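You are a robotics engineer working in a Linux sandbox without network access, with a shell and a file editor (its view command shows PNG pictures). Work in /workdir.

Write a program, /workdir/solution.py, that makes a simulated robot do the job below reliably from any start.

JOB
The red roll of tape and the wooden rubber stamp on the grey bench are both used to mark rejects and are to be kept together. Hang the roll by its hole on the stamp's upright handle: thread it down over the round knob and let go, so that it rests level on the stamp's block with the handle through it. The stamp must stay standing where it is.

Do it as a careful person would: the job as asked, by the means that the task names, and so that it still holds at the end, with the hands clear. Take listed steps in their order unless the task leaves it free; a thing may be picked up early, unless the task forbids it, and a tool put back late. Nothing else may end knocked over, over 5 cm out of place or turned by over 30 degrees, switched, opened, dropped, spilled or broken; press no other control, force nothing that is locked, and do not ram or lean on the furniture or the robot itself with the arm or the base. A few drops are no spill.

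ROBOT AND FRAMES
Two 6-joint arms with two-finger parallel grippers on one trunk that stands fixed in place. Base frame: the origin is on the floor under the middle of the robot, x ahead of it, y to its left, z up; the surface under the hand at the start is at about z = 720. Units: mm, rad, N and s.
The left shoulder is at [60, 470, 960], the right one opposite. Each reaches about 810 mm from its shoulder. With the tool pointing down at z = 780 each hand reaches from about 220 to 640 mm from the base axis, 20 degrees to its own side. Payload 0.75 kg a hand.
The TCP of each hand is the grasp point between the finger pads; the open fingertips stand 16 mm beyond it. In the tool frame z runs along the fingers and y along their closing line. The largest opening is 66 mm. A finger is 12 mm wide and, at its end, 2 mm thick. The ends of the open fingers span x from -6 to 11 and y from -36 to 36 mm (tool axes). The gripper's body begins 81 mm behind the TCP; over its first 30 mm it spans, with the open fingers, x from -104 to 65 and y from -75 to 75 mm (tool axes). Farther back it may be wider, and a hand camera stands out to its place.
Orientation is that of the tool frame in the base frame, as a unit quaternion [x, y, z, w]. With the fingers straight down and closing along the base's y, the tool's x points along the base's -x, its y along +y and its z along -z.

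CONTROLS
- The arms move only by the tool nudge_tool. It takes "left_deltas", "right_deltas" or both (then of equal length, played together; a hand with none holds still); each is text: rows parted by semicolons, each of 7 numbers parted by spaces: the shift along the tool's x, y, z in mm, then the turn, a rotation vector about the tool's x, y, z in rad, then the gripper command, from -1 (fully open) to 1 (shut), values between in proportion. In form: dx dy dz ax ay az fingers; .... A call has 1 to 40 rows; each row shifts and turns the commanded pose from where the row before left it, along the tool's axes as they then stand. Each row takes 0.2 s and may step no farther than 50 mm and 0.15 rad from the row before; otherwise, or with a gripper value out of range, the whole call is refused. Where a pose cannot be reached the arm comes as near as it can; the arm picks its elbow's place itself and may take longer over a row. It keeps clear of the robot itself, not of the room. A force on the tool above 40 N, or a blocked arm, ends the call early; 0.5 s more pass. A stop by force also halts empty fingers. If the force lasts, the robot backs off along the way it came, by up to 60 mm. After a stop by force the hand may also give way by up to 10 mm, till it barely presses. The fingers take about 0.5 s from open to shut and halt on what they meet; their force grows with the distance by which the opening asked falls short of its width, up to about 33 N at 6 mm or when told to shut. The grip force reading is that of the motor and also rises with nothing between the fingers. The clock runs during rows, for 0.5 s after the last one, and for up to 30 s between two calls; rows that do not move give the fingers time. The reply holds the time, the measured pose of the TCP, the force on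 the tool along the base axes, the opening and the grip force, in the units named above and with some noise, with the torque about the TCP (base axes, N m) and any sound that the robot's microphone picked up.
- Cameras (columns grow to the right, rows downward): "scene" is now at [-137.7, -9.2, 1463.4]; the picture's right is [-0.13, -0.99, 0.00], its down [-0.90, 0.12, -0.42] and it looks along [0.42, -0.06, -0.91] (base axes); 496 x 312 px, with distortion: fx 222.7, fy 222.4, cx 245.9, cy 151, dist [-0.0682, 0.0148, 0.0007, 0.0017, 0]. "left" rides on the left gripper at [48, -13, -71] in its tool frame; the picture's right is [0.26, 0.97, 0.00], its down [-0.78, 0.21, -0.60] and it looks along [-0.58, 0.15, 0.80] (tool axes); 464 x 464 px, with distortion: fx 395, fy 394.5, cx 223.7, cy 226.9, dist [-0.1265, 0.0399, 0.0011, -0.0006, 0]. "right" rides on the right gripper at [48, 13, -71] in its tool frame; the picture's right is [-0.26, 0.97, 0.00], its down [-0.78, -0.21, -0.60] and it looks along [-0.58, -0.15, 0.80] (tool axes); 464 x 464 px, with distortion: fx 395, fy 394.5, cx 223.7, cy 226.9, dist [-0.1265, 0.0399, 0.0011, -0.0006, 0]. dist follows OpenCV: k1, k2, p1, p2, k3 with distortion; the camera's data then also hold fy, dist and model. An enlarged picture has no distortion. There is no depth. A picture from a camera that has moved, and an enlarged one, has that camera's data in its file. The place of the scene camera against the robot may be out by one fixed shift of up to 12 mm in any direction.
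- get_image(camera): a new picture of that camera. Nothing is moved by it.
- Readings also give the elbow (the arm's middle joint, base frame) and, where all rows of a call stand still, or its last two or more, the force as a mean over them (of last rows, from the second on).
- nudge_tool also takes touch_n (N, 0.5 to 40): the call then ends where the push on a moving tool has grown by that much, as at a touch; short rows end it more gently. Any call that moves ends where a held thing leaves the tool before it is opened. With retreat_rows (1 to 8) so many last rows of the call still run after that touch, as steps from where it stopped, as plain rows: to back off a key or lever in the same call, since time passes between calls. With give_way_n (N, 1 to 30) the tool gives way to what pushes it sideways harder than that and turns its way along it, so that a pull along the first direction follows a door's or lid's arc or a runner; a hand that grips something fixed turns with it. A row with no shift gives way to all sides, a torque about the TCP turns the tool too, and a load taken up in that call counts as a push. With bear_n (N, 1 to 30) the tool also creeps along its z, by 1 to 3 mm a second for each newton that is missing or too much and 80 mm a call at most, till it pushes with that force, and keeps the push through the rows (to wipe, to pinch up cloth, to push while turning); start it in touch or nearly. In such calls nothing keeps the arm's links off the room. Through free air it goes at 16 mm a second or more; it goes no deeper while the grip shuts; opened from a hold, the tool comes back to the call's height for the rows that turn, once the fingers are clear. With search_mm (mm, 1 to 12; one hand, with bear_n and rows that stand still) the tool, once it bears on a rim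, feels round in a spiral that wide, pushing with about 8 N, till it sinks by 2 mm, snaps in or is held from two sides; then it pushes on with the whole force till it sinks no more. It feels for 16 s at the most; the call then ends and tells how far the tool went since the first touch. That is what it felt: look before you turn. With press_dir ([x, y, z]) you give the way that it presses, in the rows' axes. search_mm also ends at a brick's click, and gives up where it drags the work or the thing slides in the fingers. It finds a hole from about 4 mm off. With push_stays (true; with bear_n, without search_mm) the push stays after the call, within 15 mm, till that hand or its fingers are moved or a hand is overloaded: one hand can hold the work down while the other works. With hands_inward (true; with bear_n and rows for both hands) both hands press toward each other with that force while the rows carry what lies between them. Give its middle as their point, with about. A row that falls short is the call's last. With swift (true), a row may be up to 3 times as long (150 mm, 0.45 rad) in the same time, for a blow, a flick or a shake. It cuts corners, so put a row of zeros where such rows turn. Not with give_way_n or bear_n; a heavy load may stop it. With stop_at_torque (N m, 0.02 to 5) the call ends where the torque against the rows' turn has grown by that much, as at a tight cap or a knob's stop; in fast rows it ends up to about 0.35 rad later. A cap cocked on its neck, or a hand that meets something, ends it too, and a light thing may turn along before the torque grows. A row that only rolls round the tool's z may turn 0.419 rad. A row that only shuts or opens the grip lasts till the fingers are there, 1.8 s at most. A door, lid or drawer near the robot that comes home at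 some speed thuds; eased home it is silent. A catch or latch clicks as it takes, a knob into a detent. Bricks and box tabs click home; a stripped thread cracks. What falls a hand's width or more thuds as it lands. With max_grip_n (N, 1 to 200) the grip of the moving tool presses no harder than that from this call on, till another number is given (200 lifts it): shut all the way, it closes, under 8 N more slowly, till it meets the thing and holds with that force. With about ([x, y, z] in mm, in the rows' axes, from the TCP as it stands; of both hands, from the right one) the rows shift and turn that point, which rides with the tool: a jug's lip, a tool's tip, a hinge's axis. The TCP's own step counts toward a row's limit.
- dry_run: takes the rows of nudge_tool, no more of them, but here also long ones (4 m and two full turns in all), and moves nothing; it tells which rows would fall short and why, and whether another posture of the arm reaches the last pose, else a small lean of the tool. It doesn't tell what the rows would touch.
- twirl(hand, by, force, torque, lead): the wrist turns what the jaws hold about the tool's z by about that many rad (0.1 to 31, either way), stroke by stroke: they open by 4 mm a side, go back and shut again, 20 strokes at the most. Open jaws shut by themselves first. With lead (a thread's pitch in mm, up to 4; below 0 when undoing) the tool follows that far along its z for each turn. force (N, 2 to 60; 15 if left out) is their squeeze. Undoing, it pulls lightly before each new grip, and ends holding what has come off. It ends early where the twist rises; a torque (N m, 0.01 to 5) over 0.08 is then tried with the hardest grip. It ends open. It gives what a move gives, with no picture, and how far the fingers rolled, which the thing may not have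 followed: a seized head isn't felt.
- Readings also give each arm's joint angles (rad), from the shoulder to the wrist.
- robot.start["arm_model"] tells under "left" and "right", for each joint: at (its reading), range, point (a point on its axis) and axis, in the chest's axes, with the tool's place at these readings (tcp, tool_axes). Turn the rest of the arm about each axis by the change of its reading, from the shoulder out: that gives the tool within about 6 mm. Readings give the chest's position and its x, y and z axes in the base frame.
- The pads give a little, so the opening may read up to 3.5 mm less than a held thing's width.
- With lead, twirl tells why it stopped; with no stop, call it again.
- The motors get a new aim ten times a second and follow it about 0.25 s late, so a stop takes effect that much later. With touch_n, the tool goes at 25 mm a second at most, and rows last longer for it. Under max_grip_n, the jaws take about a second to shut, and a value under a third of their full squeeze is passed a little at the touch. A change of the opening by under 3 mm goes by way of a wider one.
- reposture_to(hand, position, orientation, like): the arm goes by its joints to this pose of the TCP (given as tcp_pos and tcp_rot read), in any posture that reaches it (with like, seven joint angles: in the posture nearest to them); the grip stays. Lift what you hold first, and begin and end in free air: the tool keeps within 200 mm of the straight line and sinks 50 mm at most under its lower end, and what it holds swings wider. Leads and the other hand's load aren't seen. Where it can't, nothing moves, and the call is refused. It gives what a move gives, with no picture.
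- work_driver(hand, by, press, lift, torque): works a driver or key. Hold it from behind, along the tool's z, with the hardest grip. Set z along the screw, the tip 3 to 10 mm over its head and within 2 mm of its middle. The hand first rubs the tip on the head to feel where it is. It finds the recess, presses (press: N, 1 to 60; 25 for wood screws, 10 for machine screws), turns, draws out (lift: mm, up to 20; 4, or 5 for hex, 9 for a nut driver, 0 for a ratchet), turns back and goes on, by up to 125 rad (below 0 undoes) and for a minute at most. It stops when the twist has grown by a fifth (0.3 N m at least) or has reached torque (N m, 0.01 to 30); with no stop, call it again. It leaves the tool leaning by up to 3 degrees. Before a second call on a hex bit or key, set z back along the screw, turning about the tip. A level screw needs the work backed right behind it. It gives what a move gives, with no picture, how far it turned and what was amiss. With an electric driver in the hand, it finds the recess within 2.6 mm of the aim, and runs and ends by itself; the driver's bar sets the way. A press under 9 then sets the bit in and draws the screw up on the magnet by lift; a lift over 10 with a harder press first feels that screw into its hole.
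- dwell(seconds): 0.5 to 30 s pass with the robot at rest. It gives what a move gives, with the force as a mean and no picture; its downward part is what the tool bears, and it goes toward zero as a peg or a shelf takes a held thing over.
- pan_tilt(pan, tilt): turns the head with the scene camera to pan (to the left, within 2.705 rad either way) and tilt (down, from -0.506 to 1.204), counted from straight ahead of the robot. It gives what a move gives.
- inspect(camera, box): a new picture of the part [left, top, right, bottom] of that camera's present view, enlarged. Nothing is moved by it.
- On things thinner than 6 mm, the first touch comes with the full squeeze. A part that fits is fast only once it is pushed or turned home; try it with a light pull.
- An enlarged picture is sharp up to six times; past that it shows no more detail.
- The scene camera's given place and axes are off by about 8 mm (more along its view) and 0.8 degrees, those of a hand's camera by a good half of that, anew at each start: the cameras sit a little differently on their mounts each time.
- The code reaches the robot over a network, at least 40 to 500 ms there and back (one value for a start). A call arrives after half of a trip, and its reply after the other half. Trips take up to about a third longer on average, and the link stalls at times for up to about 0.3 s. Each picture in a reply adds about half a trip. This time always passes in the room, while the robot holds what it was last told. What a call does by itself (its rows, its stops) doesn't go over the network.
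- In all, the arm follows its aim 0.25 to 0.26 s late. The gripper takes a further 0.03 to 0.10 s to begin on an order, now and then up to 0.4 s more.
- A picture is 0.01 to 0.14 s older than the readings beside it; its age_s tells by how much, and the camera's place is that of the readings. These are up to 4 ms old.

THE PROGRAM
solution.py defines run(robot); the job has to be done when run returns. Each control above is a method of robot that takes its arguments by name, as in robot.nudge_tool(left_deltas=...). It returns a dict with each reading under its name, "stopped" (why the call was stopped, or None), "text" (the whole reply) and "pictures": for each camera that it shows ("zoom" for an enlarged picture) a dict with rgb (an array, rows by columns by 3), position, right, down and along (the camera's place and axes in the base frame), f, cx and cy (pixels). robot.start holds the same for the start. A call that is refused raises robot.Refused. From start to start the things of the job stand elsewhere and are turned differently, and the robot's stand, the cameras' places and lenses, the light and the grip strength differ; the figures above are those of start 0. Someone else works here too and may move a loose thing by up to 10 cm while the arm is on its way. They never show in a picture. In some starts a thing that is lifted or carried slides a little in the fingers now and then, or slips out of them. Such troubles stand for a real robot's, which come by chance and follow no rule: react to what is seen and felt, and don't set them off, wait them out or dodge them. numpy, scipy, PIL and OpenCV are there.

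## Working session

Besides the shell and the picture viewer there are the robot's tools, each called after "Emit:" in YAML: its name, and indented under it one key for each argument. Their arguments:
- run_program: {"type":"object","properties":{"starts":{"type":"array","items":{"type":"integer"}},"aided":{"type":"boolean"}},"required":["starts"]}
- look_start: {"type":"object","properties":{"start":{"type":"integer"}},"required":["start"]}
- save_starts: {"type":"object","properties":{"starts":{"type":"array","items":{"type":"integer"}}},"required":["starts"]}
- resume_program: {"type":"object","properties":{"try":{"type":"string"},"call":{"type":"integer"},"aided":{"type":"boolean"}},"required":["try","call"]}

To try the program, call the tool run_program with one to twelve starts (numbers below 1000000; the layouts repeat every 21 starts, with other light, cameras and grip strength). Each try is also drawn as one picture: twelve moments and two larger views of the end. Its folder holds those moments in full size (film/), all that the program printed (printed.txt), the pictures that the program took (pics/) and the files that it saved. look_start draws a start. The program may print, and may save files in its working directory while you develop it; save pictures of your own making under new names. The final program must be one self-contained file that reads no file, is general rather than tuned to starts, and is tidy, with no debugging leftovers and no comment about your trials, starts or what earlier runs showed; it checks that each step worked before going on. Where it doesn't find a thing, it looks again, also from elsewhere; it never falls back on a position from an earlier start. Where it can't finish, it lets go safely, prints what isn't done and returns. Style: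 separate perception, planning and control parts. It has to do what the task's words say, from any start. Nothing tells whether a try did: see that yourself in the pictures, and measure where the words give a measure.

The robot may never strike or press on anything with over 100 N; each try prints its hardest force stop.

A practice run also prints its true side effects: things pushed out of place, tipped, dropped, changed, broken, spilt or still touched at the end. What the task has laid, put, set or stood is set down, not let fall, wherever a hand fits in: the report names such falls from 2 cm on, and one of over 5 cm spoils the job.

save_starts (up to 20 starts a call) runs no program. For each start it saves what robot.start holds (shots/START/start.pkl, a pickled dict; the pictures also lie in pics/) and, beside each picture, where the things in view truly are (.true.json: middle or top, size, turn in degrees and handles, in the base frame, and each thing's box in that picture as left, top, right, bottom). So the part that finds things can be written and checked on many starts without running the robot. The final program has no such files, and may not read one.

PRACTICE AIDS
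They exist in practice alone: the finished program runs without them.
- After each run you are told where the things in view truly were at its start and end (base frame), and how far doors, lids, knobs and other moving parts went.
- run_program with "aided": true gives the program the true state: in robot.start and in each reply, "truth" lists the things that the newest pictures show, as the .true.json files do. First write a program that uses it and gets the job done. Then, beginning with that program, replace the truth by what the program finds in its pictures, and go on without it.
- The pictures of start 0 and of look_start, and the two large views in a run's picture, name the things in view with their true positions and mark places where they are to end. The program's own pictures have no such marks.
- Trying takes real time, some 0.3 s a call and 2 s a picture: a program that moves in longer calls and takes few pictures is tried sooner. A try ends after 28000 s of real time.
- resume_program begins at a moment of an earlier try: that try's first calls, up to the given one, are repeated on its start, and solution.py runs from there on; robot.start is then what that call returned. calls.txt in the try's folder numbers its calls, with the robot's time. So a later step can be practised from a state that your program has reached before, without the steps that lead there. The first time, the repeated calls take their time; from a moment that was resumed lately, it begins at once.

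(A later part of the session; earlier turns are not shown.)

View /workdir/pics/m0.png

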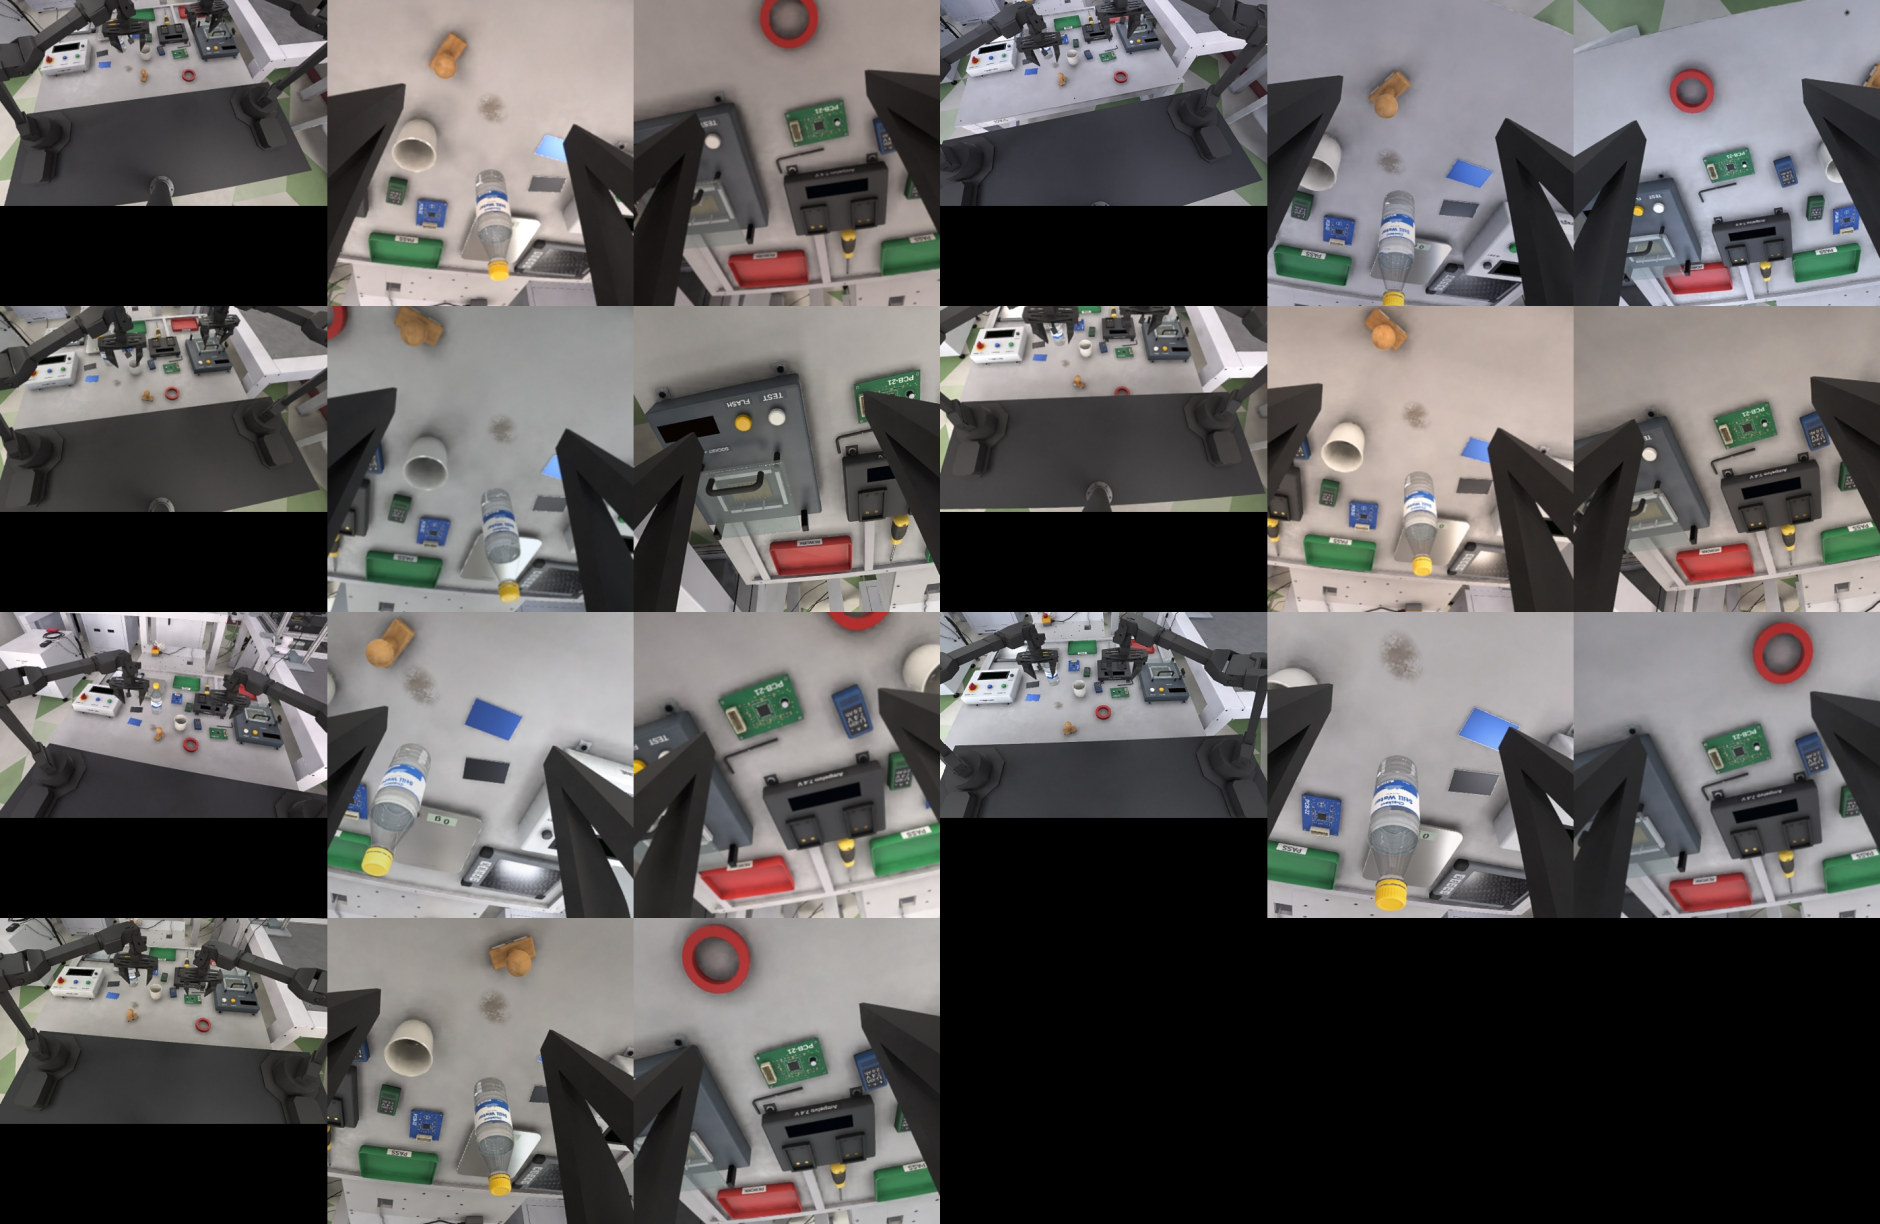

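View /workdir/pics/m1.png

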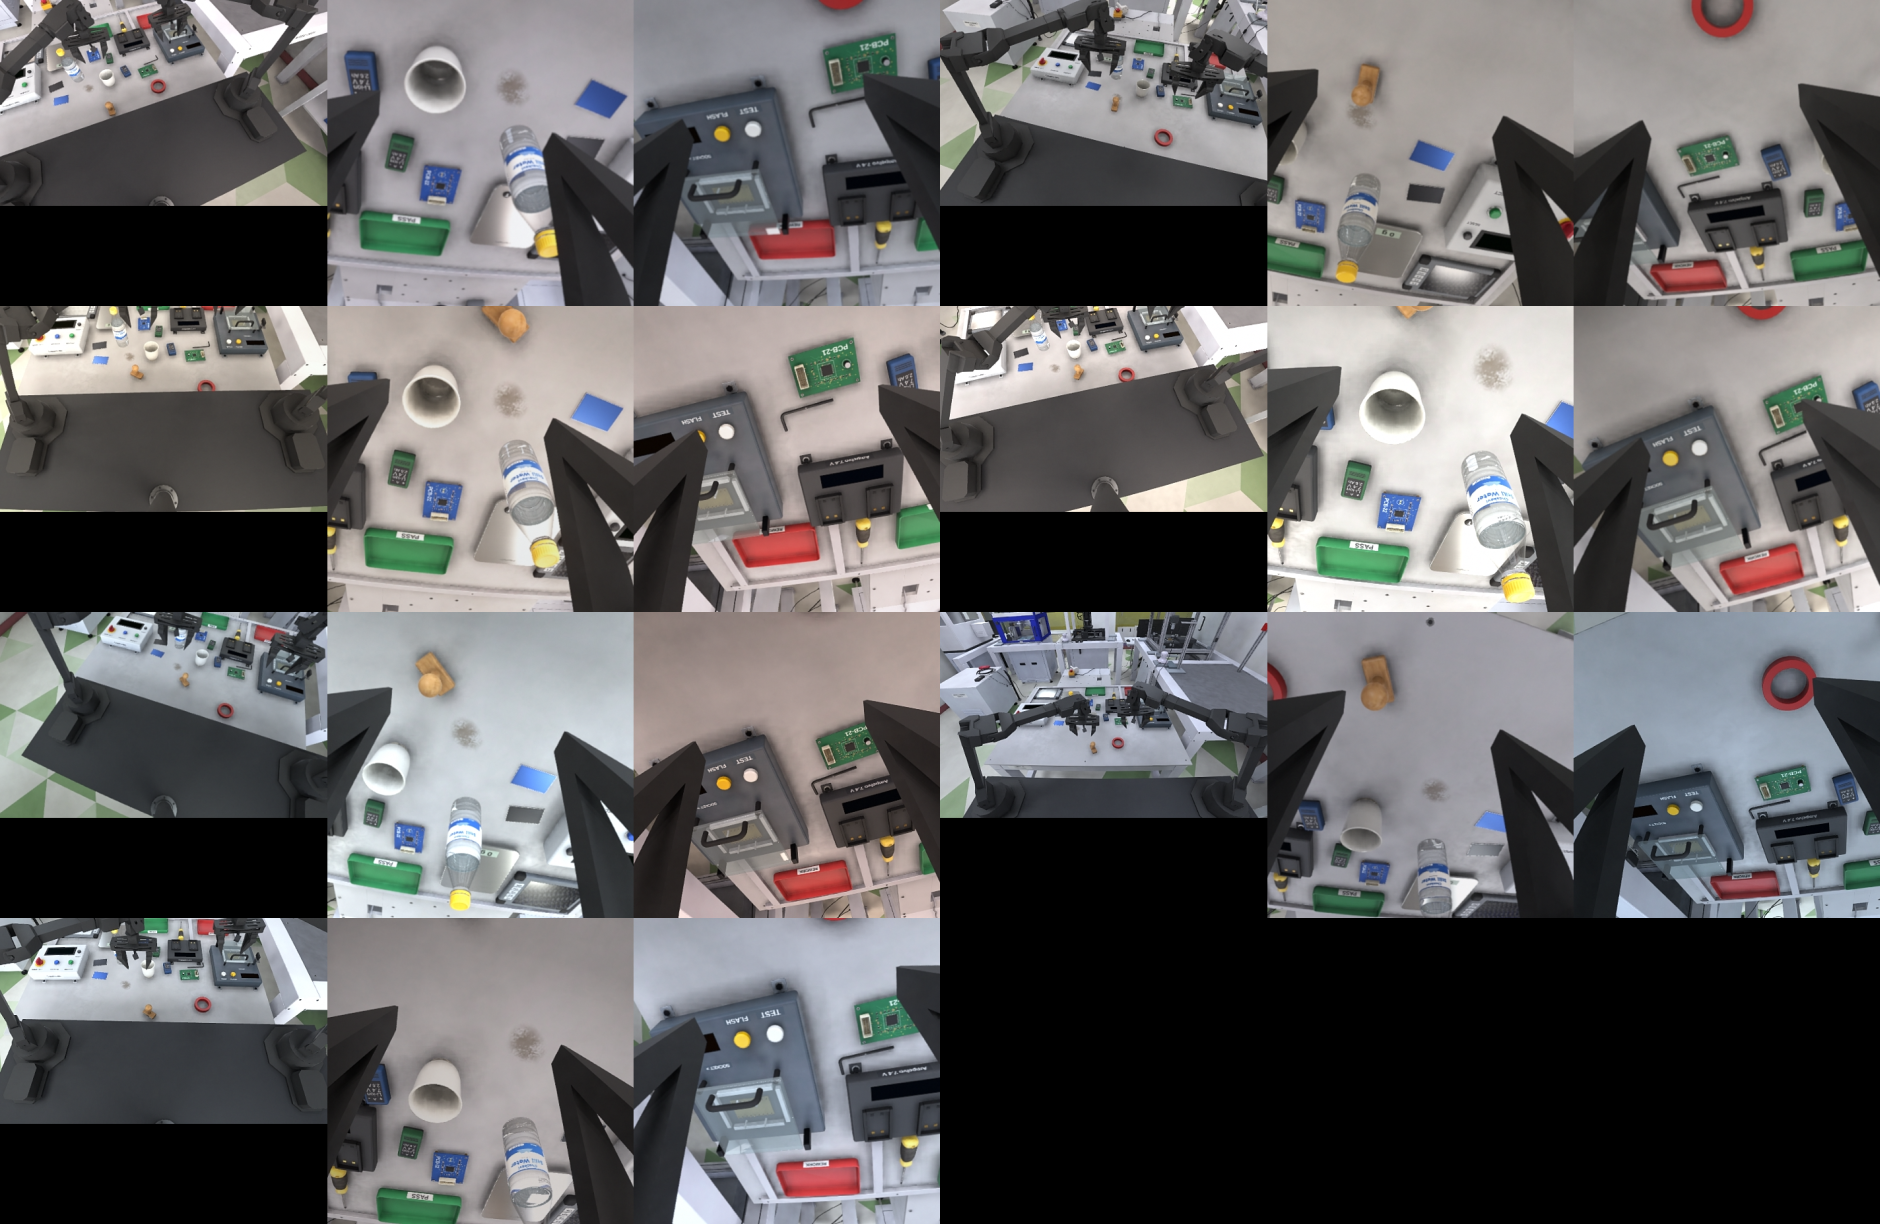

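```bash
cd /workdir; python3 - <<'E'
import pickle, json, numpy as np, cv2
tiles=[]
for name in ['rubber stamp','roll of marking tape']:
  n=0
  for i in range(40):
    s=pickle.load(open(f'shots/{i}/start.pkl','rb'))
    for c in ['left','right']:
        t=json.load(open(f'shots/{i}/pics/000_{c}.true.json'))
        for x in t['things']:
            if x['name']==name and 'box' in x:
                l,tp,r,b=x['box']; cx,cy=(l+r)//2,(tp+b)//2
                if min(cx,cy)<60 or max(cx,cy)>404 or n>=(12 if name[1]=='u' else 6): continue
                n+=1
                im=cv2.resize(s['pictures'][c]['rgb'][cy-60:cy+60,cx-60:cx+60],(300,300),interpolation=cv2.INTER_CUBIC)
                cv2.putText(im,f'{i}{c}',(5,20),0,.6,(0,0,0),1); tiles.append(im)
while len(tiles)%6: tiles.append(tiles[0]*0)
cv2.imwrite('pics/t.png',np.vstack([np.hstack(tiles[i:i+6]) for i in range(0,len(tiles),6)])[...,::-1])
E
```

```text
(no output)
```

View /workdir/pics/t.png

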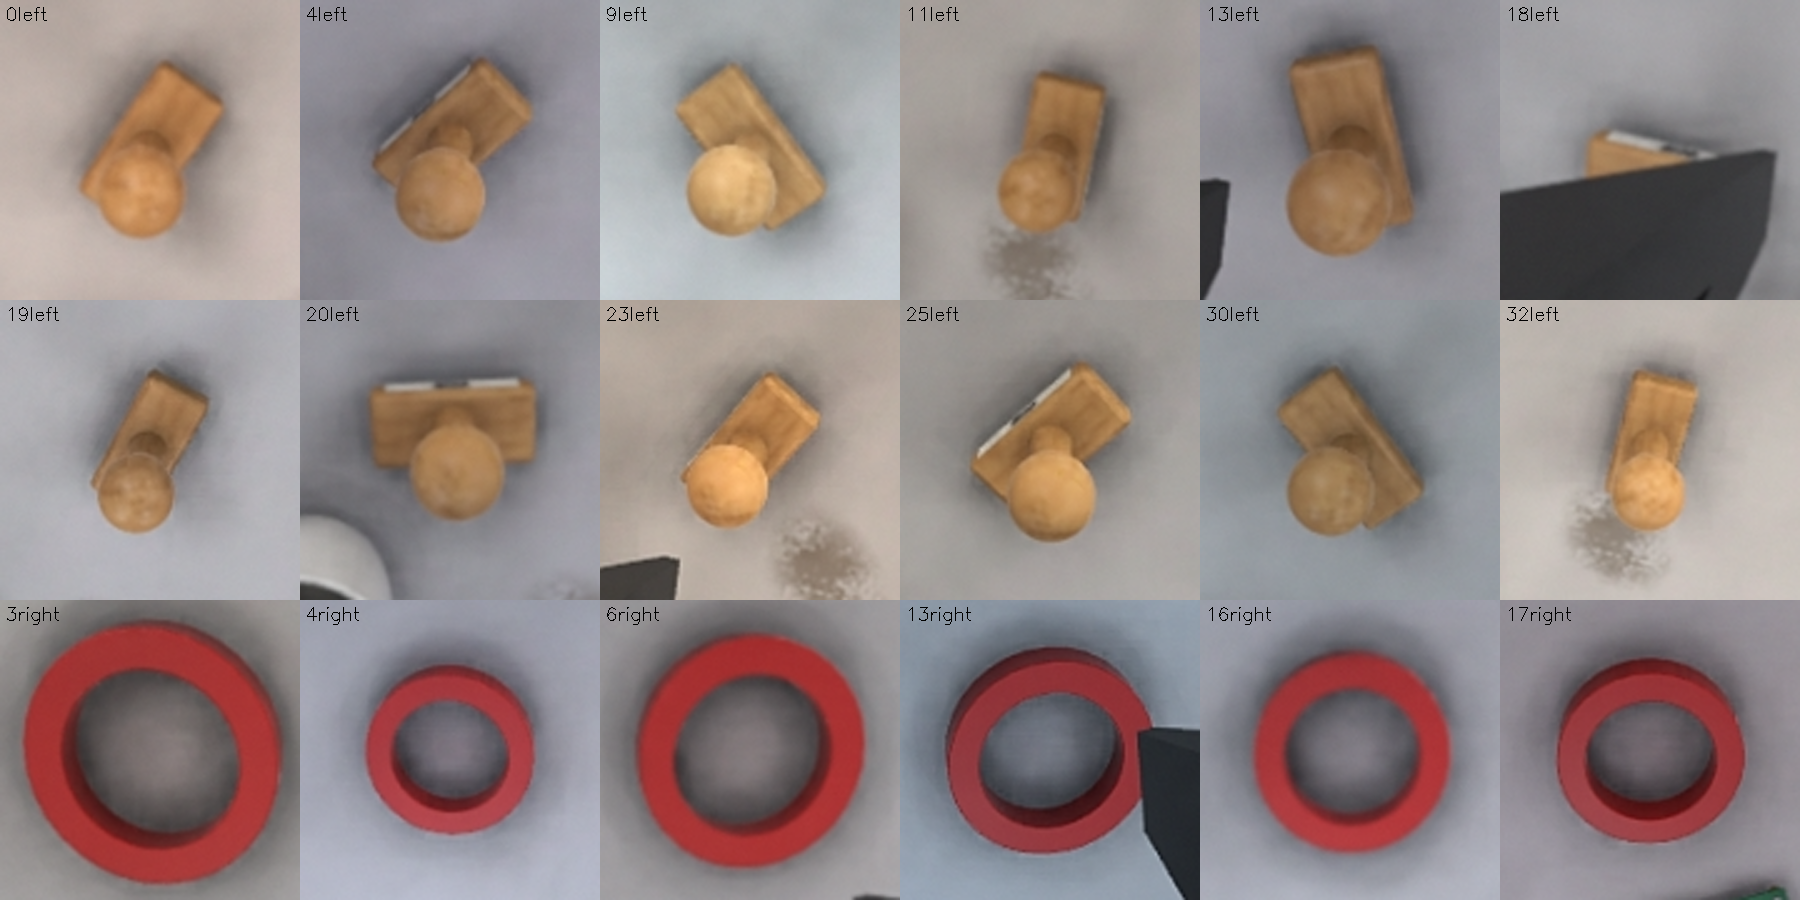

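```bash
cd /workdir; mkdir -p dev; cat > dev/base.py <<'E'
import numpy as np, cv2, pickle, time
from scipy.spatial.transform import Rotation as Rot
np.set_printoptions(precision=2, suppress=True, linewidth=200)
DOWN = np.array([[-1.,0,0],[0,1,0],[0,0,-1]])
def Rz(a): return Rot.from_rotvec([0,0,a]).as_matrix()
def Ry(a): return Rot.from_rotvec([0,a,0]).as_matrix()
def Rx(a): return Rot.from_rotvec([a,0,0]).as_matrix()
LOG=[]
class Arm:
    def __init__(s, robot, side):
        s.robot, s.side = robot, side
        s.r = robot.start
        s.p, s.R = s.meas(); s.g=-1
    def meas(s):
        return np.array(s.r[s.side+'_tcp_pos']), Rot.from_quat(s.r[s.side+'_tcp_rot']).as_matrix()
    def rows(s,p,R,g,step=30,turn=.12,hold=0):
        rv=Rot.from_matrix(s.R.T@R).as_rotvec()
        n=max(1,int(np.ceil(max(np.linalg.norm(p-s.p)/step,np.linalg.norm(rv)/turn))))
        out=[];Rc=s.R
        for i in range(n):
            d=Rc.T@(p-s.p)/n
            out.append(' '.join(f'{v:.5f}' for v in [*d,*(rv/n),g]))
            Rc=Rc@Rot.from_rotvec(rv/n).as_matrix()
        out+= [f'0 0 0 0 0 0 {g}']*hold
        return ';'.join(out)
    def go(s,p=None,R=None,g=None,step=30,turn=.12,hold=0,tag='',**kw):
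        p=s.p if p is None else np.array(p,float); R=s.R if R is None else R; s.g=s.g if g is None else g
        s.r=s.robot.nudge_tool(**{s.side+'_deltas':s.rows(p,R,s.g,step,turn,hold)},**kw)
        s.p,s.R=p,R
        mp,mR=s.meas()
        print(tag,s.side,'t',s.r['clock'],'cmd',p,'err',mp-p,'rot',np.degrees(Rot.from_matrix(mR@R.T).as_rotvec()),'F',s.r[s.side+'_contact_force'],'w',s.r[s.side+'_grip_width'],s.r[s.side+'_finger_force'],'q',s.r[s.side+'_joint angles'],s.r['stopped'],list(s.r.get('pictures',{})))
        LOG.append((tag,s.r)); return s.r
def keep(tag,r):
    LOG.append((tag,r)); return r
def dump():
    pickle.dump(LOG,open('log.pkl','wb'))
def thing(r,name):
    t=r['truth']; t=t['things'] if isinstance(t,dict) else t
    return [x for x in t if x['name']==name][0]
E
cat dev/base.py > solution.py; cat >> solution.py <<'E'
def run(robot):
  try:
    L,Rr=Arm(robot,'left'),Arm(robot,'right')
    print(robot.start['truth'])
    r=Rr.go(hold=1,tag='still'); print(r['text']); print(r.keys())
    Rr.go(hold=1,tag='still')
    Rr.go([330,-130,900],DOWN,g=.5,tag='a')
    Rr.go(hold=2,tag='still')
    for i in range(4): Rr.go(Rr.p+[2,0,0],tag='x+2')
    for i in range(4): Rr.go(Rr.p+[0,0,2],tag='z+2')
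    # left camera looks along -y at the right gripper
    L.go([330,130,920],Rz(-np.pi/2)@Ry(-.75)@DOWN,tag='look')
    keep('g1',robot.get_image(camera='left'))
    keep('g1z',robot.inspect(camera='left',box=[82,82,382,382]))
    Rr.go(R=Rz(np.pi/2)@DOWN,tag='turn')
    keep('g2',robot.get_image(camera='left'))
    r=keep('g2z',robot.inspect(camera='left',box=[82,82,382,382]))
    print(r['text'],{k:(v if k!='rgb' else v.shape) for k,v in r['pictures']['zoom'].items()})
    Rr.go(g=-1,hold=3,tag='open')
    keep('g3',robot.get_image(camera='left'))
    Rr.go([330,-230,1000],DOWN,tag='away')
    L.go([367,140,800],Rz(-np.pi/2)@Ry(-.45)@DOWN,tag='stamp')
    keep('s1',robot.get_image(camera='left'))
    keep('s1z',robot.inspect(camera='left',box=[82,82,382,382]))
    L.go([340,140,950],DOWN,tag='up')
  finally: dump()
E
```

```text
(no output)
```

Emit:
run_program:
  starts: [0]
  aided: true

```text
start 0: the program ran to its end; ended at 32 s after 25 calls; force stops 0; side effects: none; picture: runs/003_start0/film.png
truly, at the start (base frame, mm): roll of marking tape middle [341.0, -238.0, 729.0], turned 152.0 degrees; rubber stamp middle [367.0, 25.0, 759.0], turned 157.0 degrees; test button middle [492.0, -390.0, 772.0], slid to -0.0 (shut 0.0, open 4.0); circuit board middle [517.0, -220.0, 729.0], turned -86.0 degrees; lid middle [617.0, 160.0, 930.0], turned -70.0 degrees; flash button middle [492.0, -440.0, 772.0], slid to -0.0 (shut 0.0, open 4.0); small white cup middle [517.0, 0.0, 759.0], turned -90.0 degrees; hex key middle [592.0, -260.0, 722.0], turned -85.0 degrees; battery pack middle [557.0, -100.0, 731.0], turned -80.0 degrees; water bottle middle [617.0, 160.0, 826.0], turned -70.0 degrees; tester lid middle [628.0, -470.0,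 800.0], turned to -0.0 degrees (shut 0.0, open 100.0)
truly, at the end (base frame, mm): roll of marking tape middle [341.0, -238.0, 729.0], turned 152.0 degrees; rubber stamp middle [367.0, 25.0, 759.0], turned 157.0 degrees; small white cup middle [517.0, 0.0, 759.0], turned -90.0 degrees; aluminium plate middle [507.0, 270.0, 721.0], turned -96.0 degrees; water bottle middle [617.0, 160.0, 826.0], turned -70.0 degrees; test button middle [492.0, -390.0, 772.0], slid to -0.0 (shut 0.0, open 4.0); circuit board middle [517.0, -220.0, 729.0], turned -86.0 degrees; flash button middle [492.0, -440.0, 772.0], slid to -0.0 (shut 0.0, open 4.0); battery pack middle [557.0, -100.0, 731.0], turned -80.0 degrees; hex key middle [592.0, -260.0, 722.0], turned -85.0 degrees; aluminium plate middle [607.0, 290.0, 721.0], turned -82.0 degrees; inspect button middle [550.0, 420.0, 787.0], slid to -0.0 (shut 0.0, open 4.0); tester lid middle [628.0, -470.0, 800.0], turned to -0.0 degrees (shut 0.0, open 100.0); sprung pin bed middle [630.0, -470.0, 768.0], slid to -0.0 (shut 0.0, open 1.0); battery pack middle [687.0, -35.0, 731.0], turned -95.0 degrees; engrave button middle [550.0, 500.0, 787.0], slid to -0.0 (shut 0.0, open 4.0)
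truly, parts that move: test button slides from 0 (shut) to 4 (open) mm: -0 at the start, -0 to -0 on the way, -0 at the end; flash button slides from 0 (shut) to 4 (open) mm: -0 at the start, -0 to -0 on the way, -0 at the end; tester lid turns from 0 (shut) to 100 (open) degrees: -0 at the start, -0 to -0 on the way, -0 at the end; inspect button slides from 0 (shut) to 4 (open) mm: -0 at the start, -0 to -0 on the way, -0 at the end; sprung pin bed slides from 0 (shut) to 1 (open) mm: -0 at the start, -0 to -0 on the way, -0 at the end; tester lid clamp turns from 0 (shut) to 90 (open) degrees: 90 at the start, 90 to 90 on the way, 90 at the end; engrave button slides from 0 (shut) to 4 (open) mm: -0 at the start, -0 to -0 on the way, -0 at the end
-0.11 -0.34  0.  ] F [-9.7, -12.9, -1.5] w 17.2 0.0 q [0.897, 0.354, 0.0, 1.623, -0.005, 1.161, 0.899] None []
x+2 right t 8.2 cmd [ 336. -130.  900.] err [-1.3  0.2  1.4] rot [-0.11 -0.34  0.  ] F [-10.5, -12.1, -1.8] w 17.2 0.1 q [0.894, 0.36, 0.0, 1.618, -0.005, 1.161, 0.895] None []
x+2 right t 9.1 cmd [ 338. -130.  900.] err [-0.7 -0.5  1.6] rot [-0.11 -0.34  0.  ] F [-10.1, -12.3, -2.1] w 17.2 0.0 q [0.888, 0.363, 0.0, 1.613, -0.005, 1.164, 0.89] None []
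z+2 right t 10.0 cmd [ 338. -130.  902.] err [-0.6 -0.7 -0.1] rot [-0.23 -0.34  0.  ] F [-8.3, -9.4, -1.6] w 17.2 0.1 q [0.888, 0.363, 0.0, 1.611, -0.005, 1.168, 0.89] None []
z+2 right t 10.8 cmd [ 338. -130.  904.] err [-0.4 -1.5 -2. ] rot [-0.34 -0.23  0.  ] F [-6.6, -7.5, -1.5] w 17.2 0.1 q [0.887, 0.363, 0.0, 1.611, -0.005, 1.169, 0.888] None []
z+2 right t 11.8 cmd [ 338. -130.  906.] err [-0.1 -0.8 -2.3] rot [-0.34 -0.23  0.  ] F [-7.8, -8.9, -3.7] w 17.2 0.1 q [0.887, 0.363, 0.0, 1.604, -0.005, 1.178, 0.888] None []
z+2 right t 12.6 cmd [ 338. -130.  908.] err [-0.4 -1.7 -4.1] rot [-0.46  0.    0.  ] F [-6.3, -6.9, -4.0] w 17.2 0.0 q [0.887, 0.363, 0.0, 1.604, -0.005, 1.183, 0.888] None []
look left t 16.3 cmd [330. 130. 920.] err [ 1.3 -1.6  9.2] rot [-1.05 -1.14  0.19] F [0.0, -0.9, 5.4] w 66.1 0.0 q [0.648, 0.119, 0.0, 2.086, 1.033, 0.688, -1.681] None []
turn right t 20.4 cmd [ 338. -130.  908.] err [ 0.4 -0.5 -1.7] rot [-0.32  0.   -0.16] F [-6.0, -7.7, -2.6] w 17.2 0.1 q [0.887, 0.363, 0.0, 1.595, -0.005, 1.189, -0.679] None []
1.49 times; it has an f, cx and cy of its own {'position': array([318.1, 214.9, 945.4]), 'right': array([ 0.97,  0.18, -0.16]), 'down': array([ 0.19, -0.14,  0.97]), 'along': array([ 0.15, -0.97, -0.17]), 'f': 586.9, 'cx': 218.5, 'cy': 224.2, 'age_s': 0.016, 'rgb': (464, 464, 3)}
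open right t 22.8 cmd [ 338. -130.  908.] err [ 0.4 -0.5 -1.3] rot [-0.49  0.   -0.16] F [-7.3, -7.5, -2.4] w 65.6 0.0 q [0.885, 0.363, 0.0, 1.593, -0.005, 1.19, -0.681] None []
away right t 26.6 cmd [ 330. -230. 1000.] err [ 3.2  3.1 -4.8] rot [-0.34  0.23  0.57] F [11.4, 10.5, 1.1] w 65.6 0.1 q [0.728, 0.047, 0.0, 1.731, -0.002, 1.37, 0.717] None []
stamp left t 28.2 cmd [367. 140. 800.] err [-1.   0.1  5.9] rot [-0.95 -0.08  0.02] F [-10.0, 9.3, 4.6] w 66.1 0.1 q [0.667, 0.45, 0.0, 1.941, 0.717, 0.565, -1.484] None []
up left t 32.4 cmd [340. 140. 950.] err [-0.6  2.5 -4.1] rot [ 0.11  0.34 -0.11] F [-5.0, 7.5, -5.8] w 66.1 0.0 q [0.862, 0.293, 0.0, 1.564, 0.003, 1.29, 0.859] None []
```

```bash
cd /workdir; ls runs/003_start0 runs/003_start0/*/; head -c 3800 runs/003_start0/printed.txt | tail -c 2300; cat runs/003_start0/calls.txt | cut -c1-120|head -8; python3 - <<'E'
import pickle,numpy as np,cv2,glob
f=glob.glob('runs/003_start0/**/log.pkl',recursive=True); print(f)
L=pickle.load(open(f[0],'rb'))
ims=[list(r['pictures'].values())[0]['rgb'] for t,r in L if r.get('pictures')]
print([t for t,r in L if r.get('pictures')])
while len(ims)%4: ims.append(ims[0]*0)
cv2.imwrite('pics/t.png',np.vstack([np.hstack(ims[i:i+4]) for i in range(0,len(ims),4)])[...,::-1])
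E
```

```text
runs/003_start0:
calls.txt
film
film.png
log.pkl
pics
printed.txt
solution.py

runs/003_start0/film/:
00_0s.png
01_6s.png
02_6s.png
03_11s.png
04_11s.png
05_16s.png
06_16s.png
07_23s.png
08_23s.png
09_28s.png
10_28s.png
11_32s.png

runs/003_start0/pics/:
000_left.json
000_left.png
000_right.json
000_right.png
000_scene.json
000_scene.png
017_left.json
017_left.png
018_zoom.json
018_zoom.png
020_left.json
020_left.png
021_zoom.json
021_zoom.png
024_left.json
024_left.png
028_left.json
028_left.png
029_zoom.json
029_zoom.png
.0, 213.0], 'yaw': -70.0, 'tilt': 0, 'foot_top_z': [720.0, 933.0]}, {'name': 'tester lid', 'centre': [628.0, -470.0, 800.0], 'handles': [[565.0, -470.0, 833.0]], 'moves': 'turns', 'axis': [0.0, 1.0, 0.0], 'pivot': [710.0, -470.0, 799.0], 'now': -0.0, 'shut_open': [0.0, 100.0]}]
still right t 1.0 cmd [ 342.2 -240.6 1049.1] err [-0.2  0.3 -0.1] rot [ 0.11  0.11 -0.  ] F [2.7, 2.3, 2.4] w 66.0 0.0 q [0.682, 0.023, 0.0, 1.581, 0.003, 1.55, 0.682] None []
clock: 1.0
left_tcp_pos: [286.2, 49.2, 1054.0]
left_tcp_rot: [0.001, 1.0, 0.006, -0.003]
left_contact_force: [3.5, -7.1, 3.7]
left_mean force: [3.12, -5.51, 3.7]
left_ft_torque: [0.13, 0.19, 0.0]
left_grip_width: 66.1
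left_finger_force: 0.0
left_joint angles: [1.079, 0.452, 0.0, 0.951, 0.0, 1.752, 1.075]
left_elbow: [145.9, 305.6, 1201.9]
right_tcp_pos: [342.0, -240.3, 1049.0]
right_tcp_rot: [0.0, 1.0, -0.003, -0.006]
right_contact_force: [2.7, 2.3, 2.4]
right_mean force: [1.65, 2.33, 1.94]
right_ft_torque: [-0.15, 0.03, -0.03]
right_grip_width: 66.0
right_finger_force: 0.0
right_joint angles: [0.682, 0.023, 0.0, 1.581, 0.003, 1.55, 0.682]
right_elbow: [111.0, -429.8, 1258.2]
right joints allow a turn about the tool's z of: [2.269, -3.665]
chest position: [0.1, 0.1, 960.1]
chest axes: [[1.0, 0.0, 0.0], [0.0, 1.0, 0.0], [0.0, 0.0, 1.0]]
head pan, tilt: [-0.133, 1.138]
dict_keys(['stopped', 'text', 'clock', 'left_tcp_pos', 'left_tcp_rot', 'left_contact_force', 'left_mean force', 'left_ft_torque', 'left_grip_width', 'left_finger_force', 'left_joint angles', 'left_elbow', 'right_tcp_pos', 'right_tcp_rot', 'right_contact_force', 'right_mean force', 'right_ft_torque', 'right_grip_width', 'right_finger_force', 'right_joint angles', 'right_elbow', "right joints allow a turn about the tool's z of", 'chest position', 'chest axes', 'head pan, tilt', 'truth', 'pictures'])
still right t 2.1 cmd [ 342.2 -240.6 1049.1] err [-0.2  0.2 -0.2] rot [ 0.11  0.11 -0.12] F [1.5, 1.6, 1.9] w 66.0 0.1 q [0.682, 0.023, 0.0, 1.581, 0.003, 1.55, 0.682] None []
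a right t 4.2 cmd [ 330. -130.  900.] err [-0.2 -3.   1.8] rot [-0.34 -0.11  0.11] F [-8.8, -11.5, -0.9] w 17.2 0.0 q [0.899, 0.346, 0.0, 1.639, -0.005, 1.162, 0.899] None []
still right t 5.5 cmd [ 330. -130.  900.] err [-0.5 -2.3  1.2] rot [-0.34 -0.23  0.11] F [-8.1, -11.4, 0.3] w 11 1.0 s nudge_tool
2 2.1 s nudge_tool
3 4.2 s nudge_tool
4 5.5 s nudge_tool
5 6.3 s nudge_tool
6 7.2 s nudge_tool
7 8.2 s nudge_tool
8 9.1 s nudge_tool
['runs/003_start0/log.pkl']
['g1', 'g1z', 'g2', 'g2z', 'g3', 's1', 's1z']
```

View /workdir/pics/t.png

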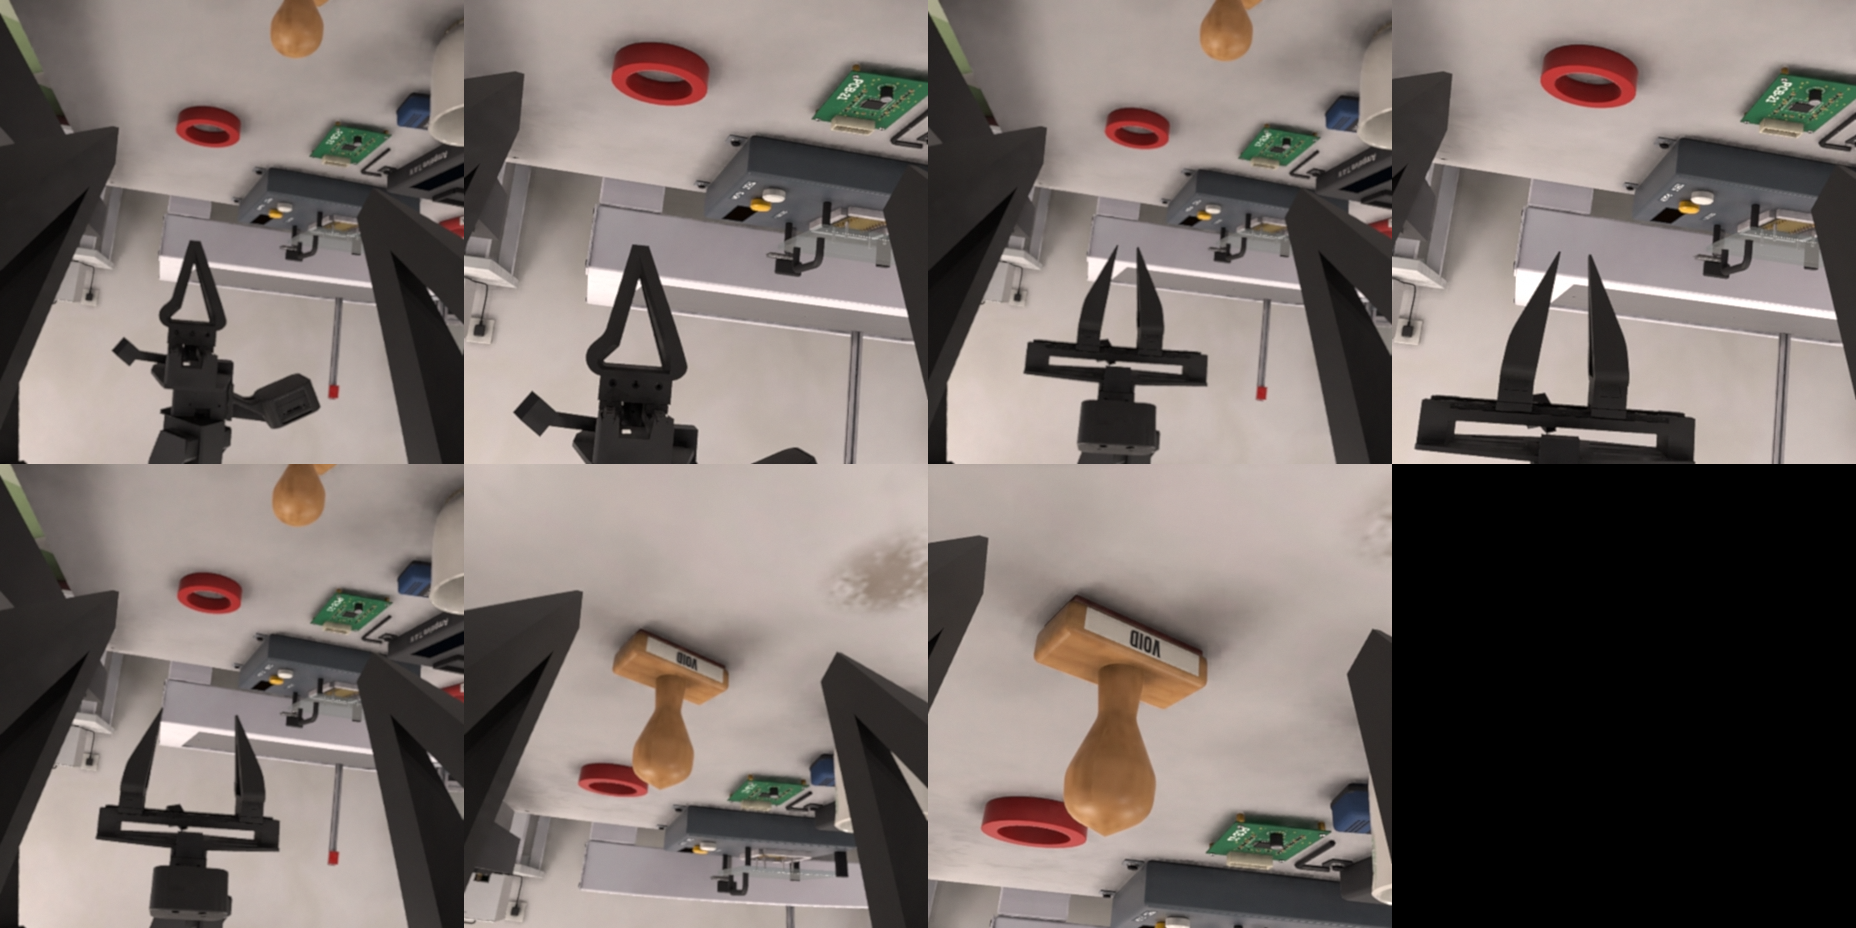

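View /workdir/runs/003_start0/film.png

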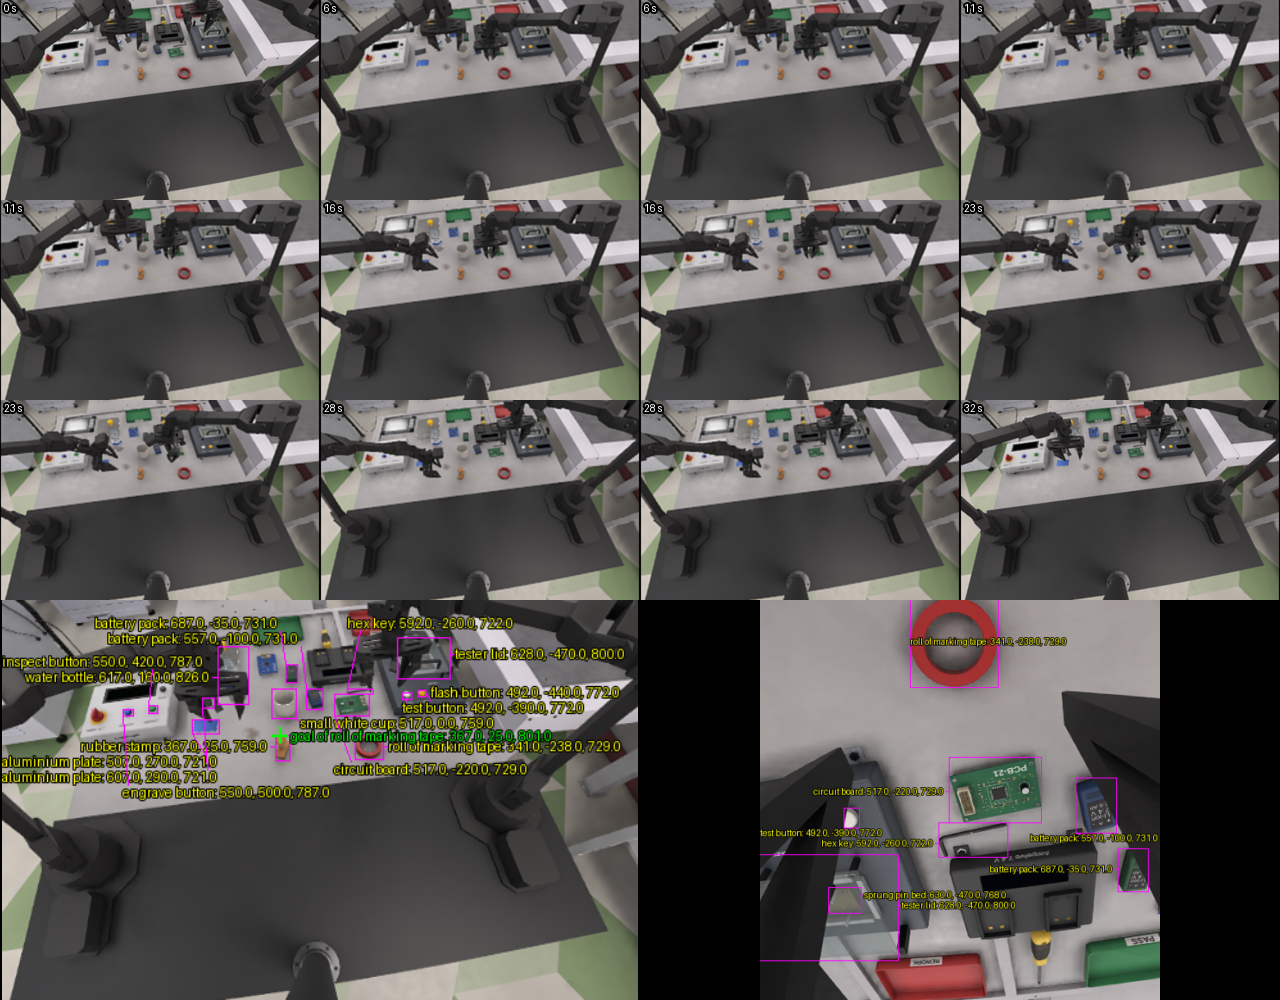

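```bash
cd /workdir; sed -i "s/^        print(tag,s.side.*/        print(tag,s.side,'cmd',p,'err',mp-p,'F',s.r[s.side+'_contact_force'],'w',s.r[s.side+'_grip_width'],s.r[s.side+'_finger_force'],s.r['stopped'])/" dev/base.py
cat dev/base.py > solution.py; cat >> solution.py <<'E'
def run(robot):
  try:
    L,Rr=Arm(robot,'left'),Arm(robot,'right')
    roll=np.array(thing(robot.start,'roll of marking tape')['centre']); st=np.array(thing(robot.start,'rubber stamp')['centre'])
    Rr.go([300,-300,1000],DOWN)
    for yaw,tilt,d in [(0,-.3,130),(-.8,0,90),(-1.57,.45,80),(-1.57,-.3,130),(-2.2,.1,90),(-1.,.6,90)]:
        R=Rz(yaw)@Ry(-tilt)@DOWN
        along=R@np.array([-.58,.15,.8])
        p=st+[0,0,5]-along*d
        if p[2]<800: p[2]=800
        L.go(L.p+[0,0,max(0,880-L.p[2])])
        L.go([p[0],p[1],max(p[2],880)],R); L.go(p,R,tag='stamp')
        keep('stamp',robot.get_image(camera='left'))
        keep('stampz',robot.inspect(camera='left',box=[82,60,382,360]))
    L.go(L.p+[0,0,100]); L.go([300,300,1000],DOWN)
    for d,g in [((-60,0,120),-1),((-30,-10,70),-1),((0,-33,45),-1),((0,-33,45),0)]:
        Rr.go(roll+d,DOWN,g=g,hold=2,tag='roll'); keep('roll',robot.get_image(camera='right'))
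    Rr.go(roll+[0,-33,13],step=10,tag='down'); keep('down',robot.get_image(camera='right'))
    Rr.go(g=1,hold=3,tag='shut'); keep('shut',robot.get_image(camera='right'))
    r=Rr.go(Rr.p+[0,0,30],step=10,tag='lift'); r=keep('lift',robot.get_image(camera='right')); print(thing(r,'roll of marking tape'))
    Rr.go(Rr.p+[0,0,-28],step=10,tag='set'); Rr.go(g=.4,hold=3,tag='open'); r=keep('open',robot.get_image(camera='right')); print(thing(r,'roll of marking tape'))
    Rr.go(Rr.p+[0,0,80],step=10,tag='lift')
  finally: dump()
E
cat > dev/sheet.py <<'E'
import pickle,numpy as np,cv2,sys
def load(run): return pickle.load(open(f'runs/{run}/log.pkl','rb'))
def sheet(ims,cols=4,size=400,out='pics/t.png'):
    ims=[cv2.resize(i,(size,size*i.shape[0]//i.shape[1]),interpolation=cv2.INTER_AREA) for i in ims]
    ims=[cv2.copyMakeBorder(i,0,size-i.shape[0],0,0,0) for i in ims]
    while len(ims)%cols: ims.append(ims[0]*0)
    cv2.imwrite(out,np.vstack([np.hstack(ims[i:i+cols]) for i in range(0,len(ims),cols)])[...,::-1])
if __name__=='__main__':
    L=load(sys.argv[1]); skip=sys.argv[2:]
    sheet([list(r['pictures'].values())[0]['rgb'] for t,r in L if r.get('pictures') and t not in skip])
E
```

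```text
(no output)
```

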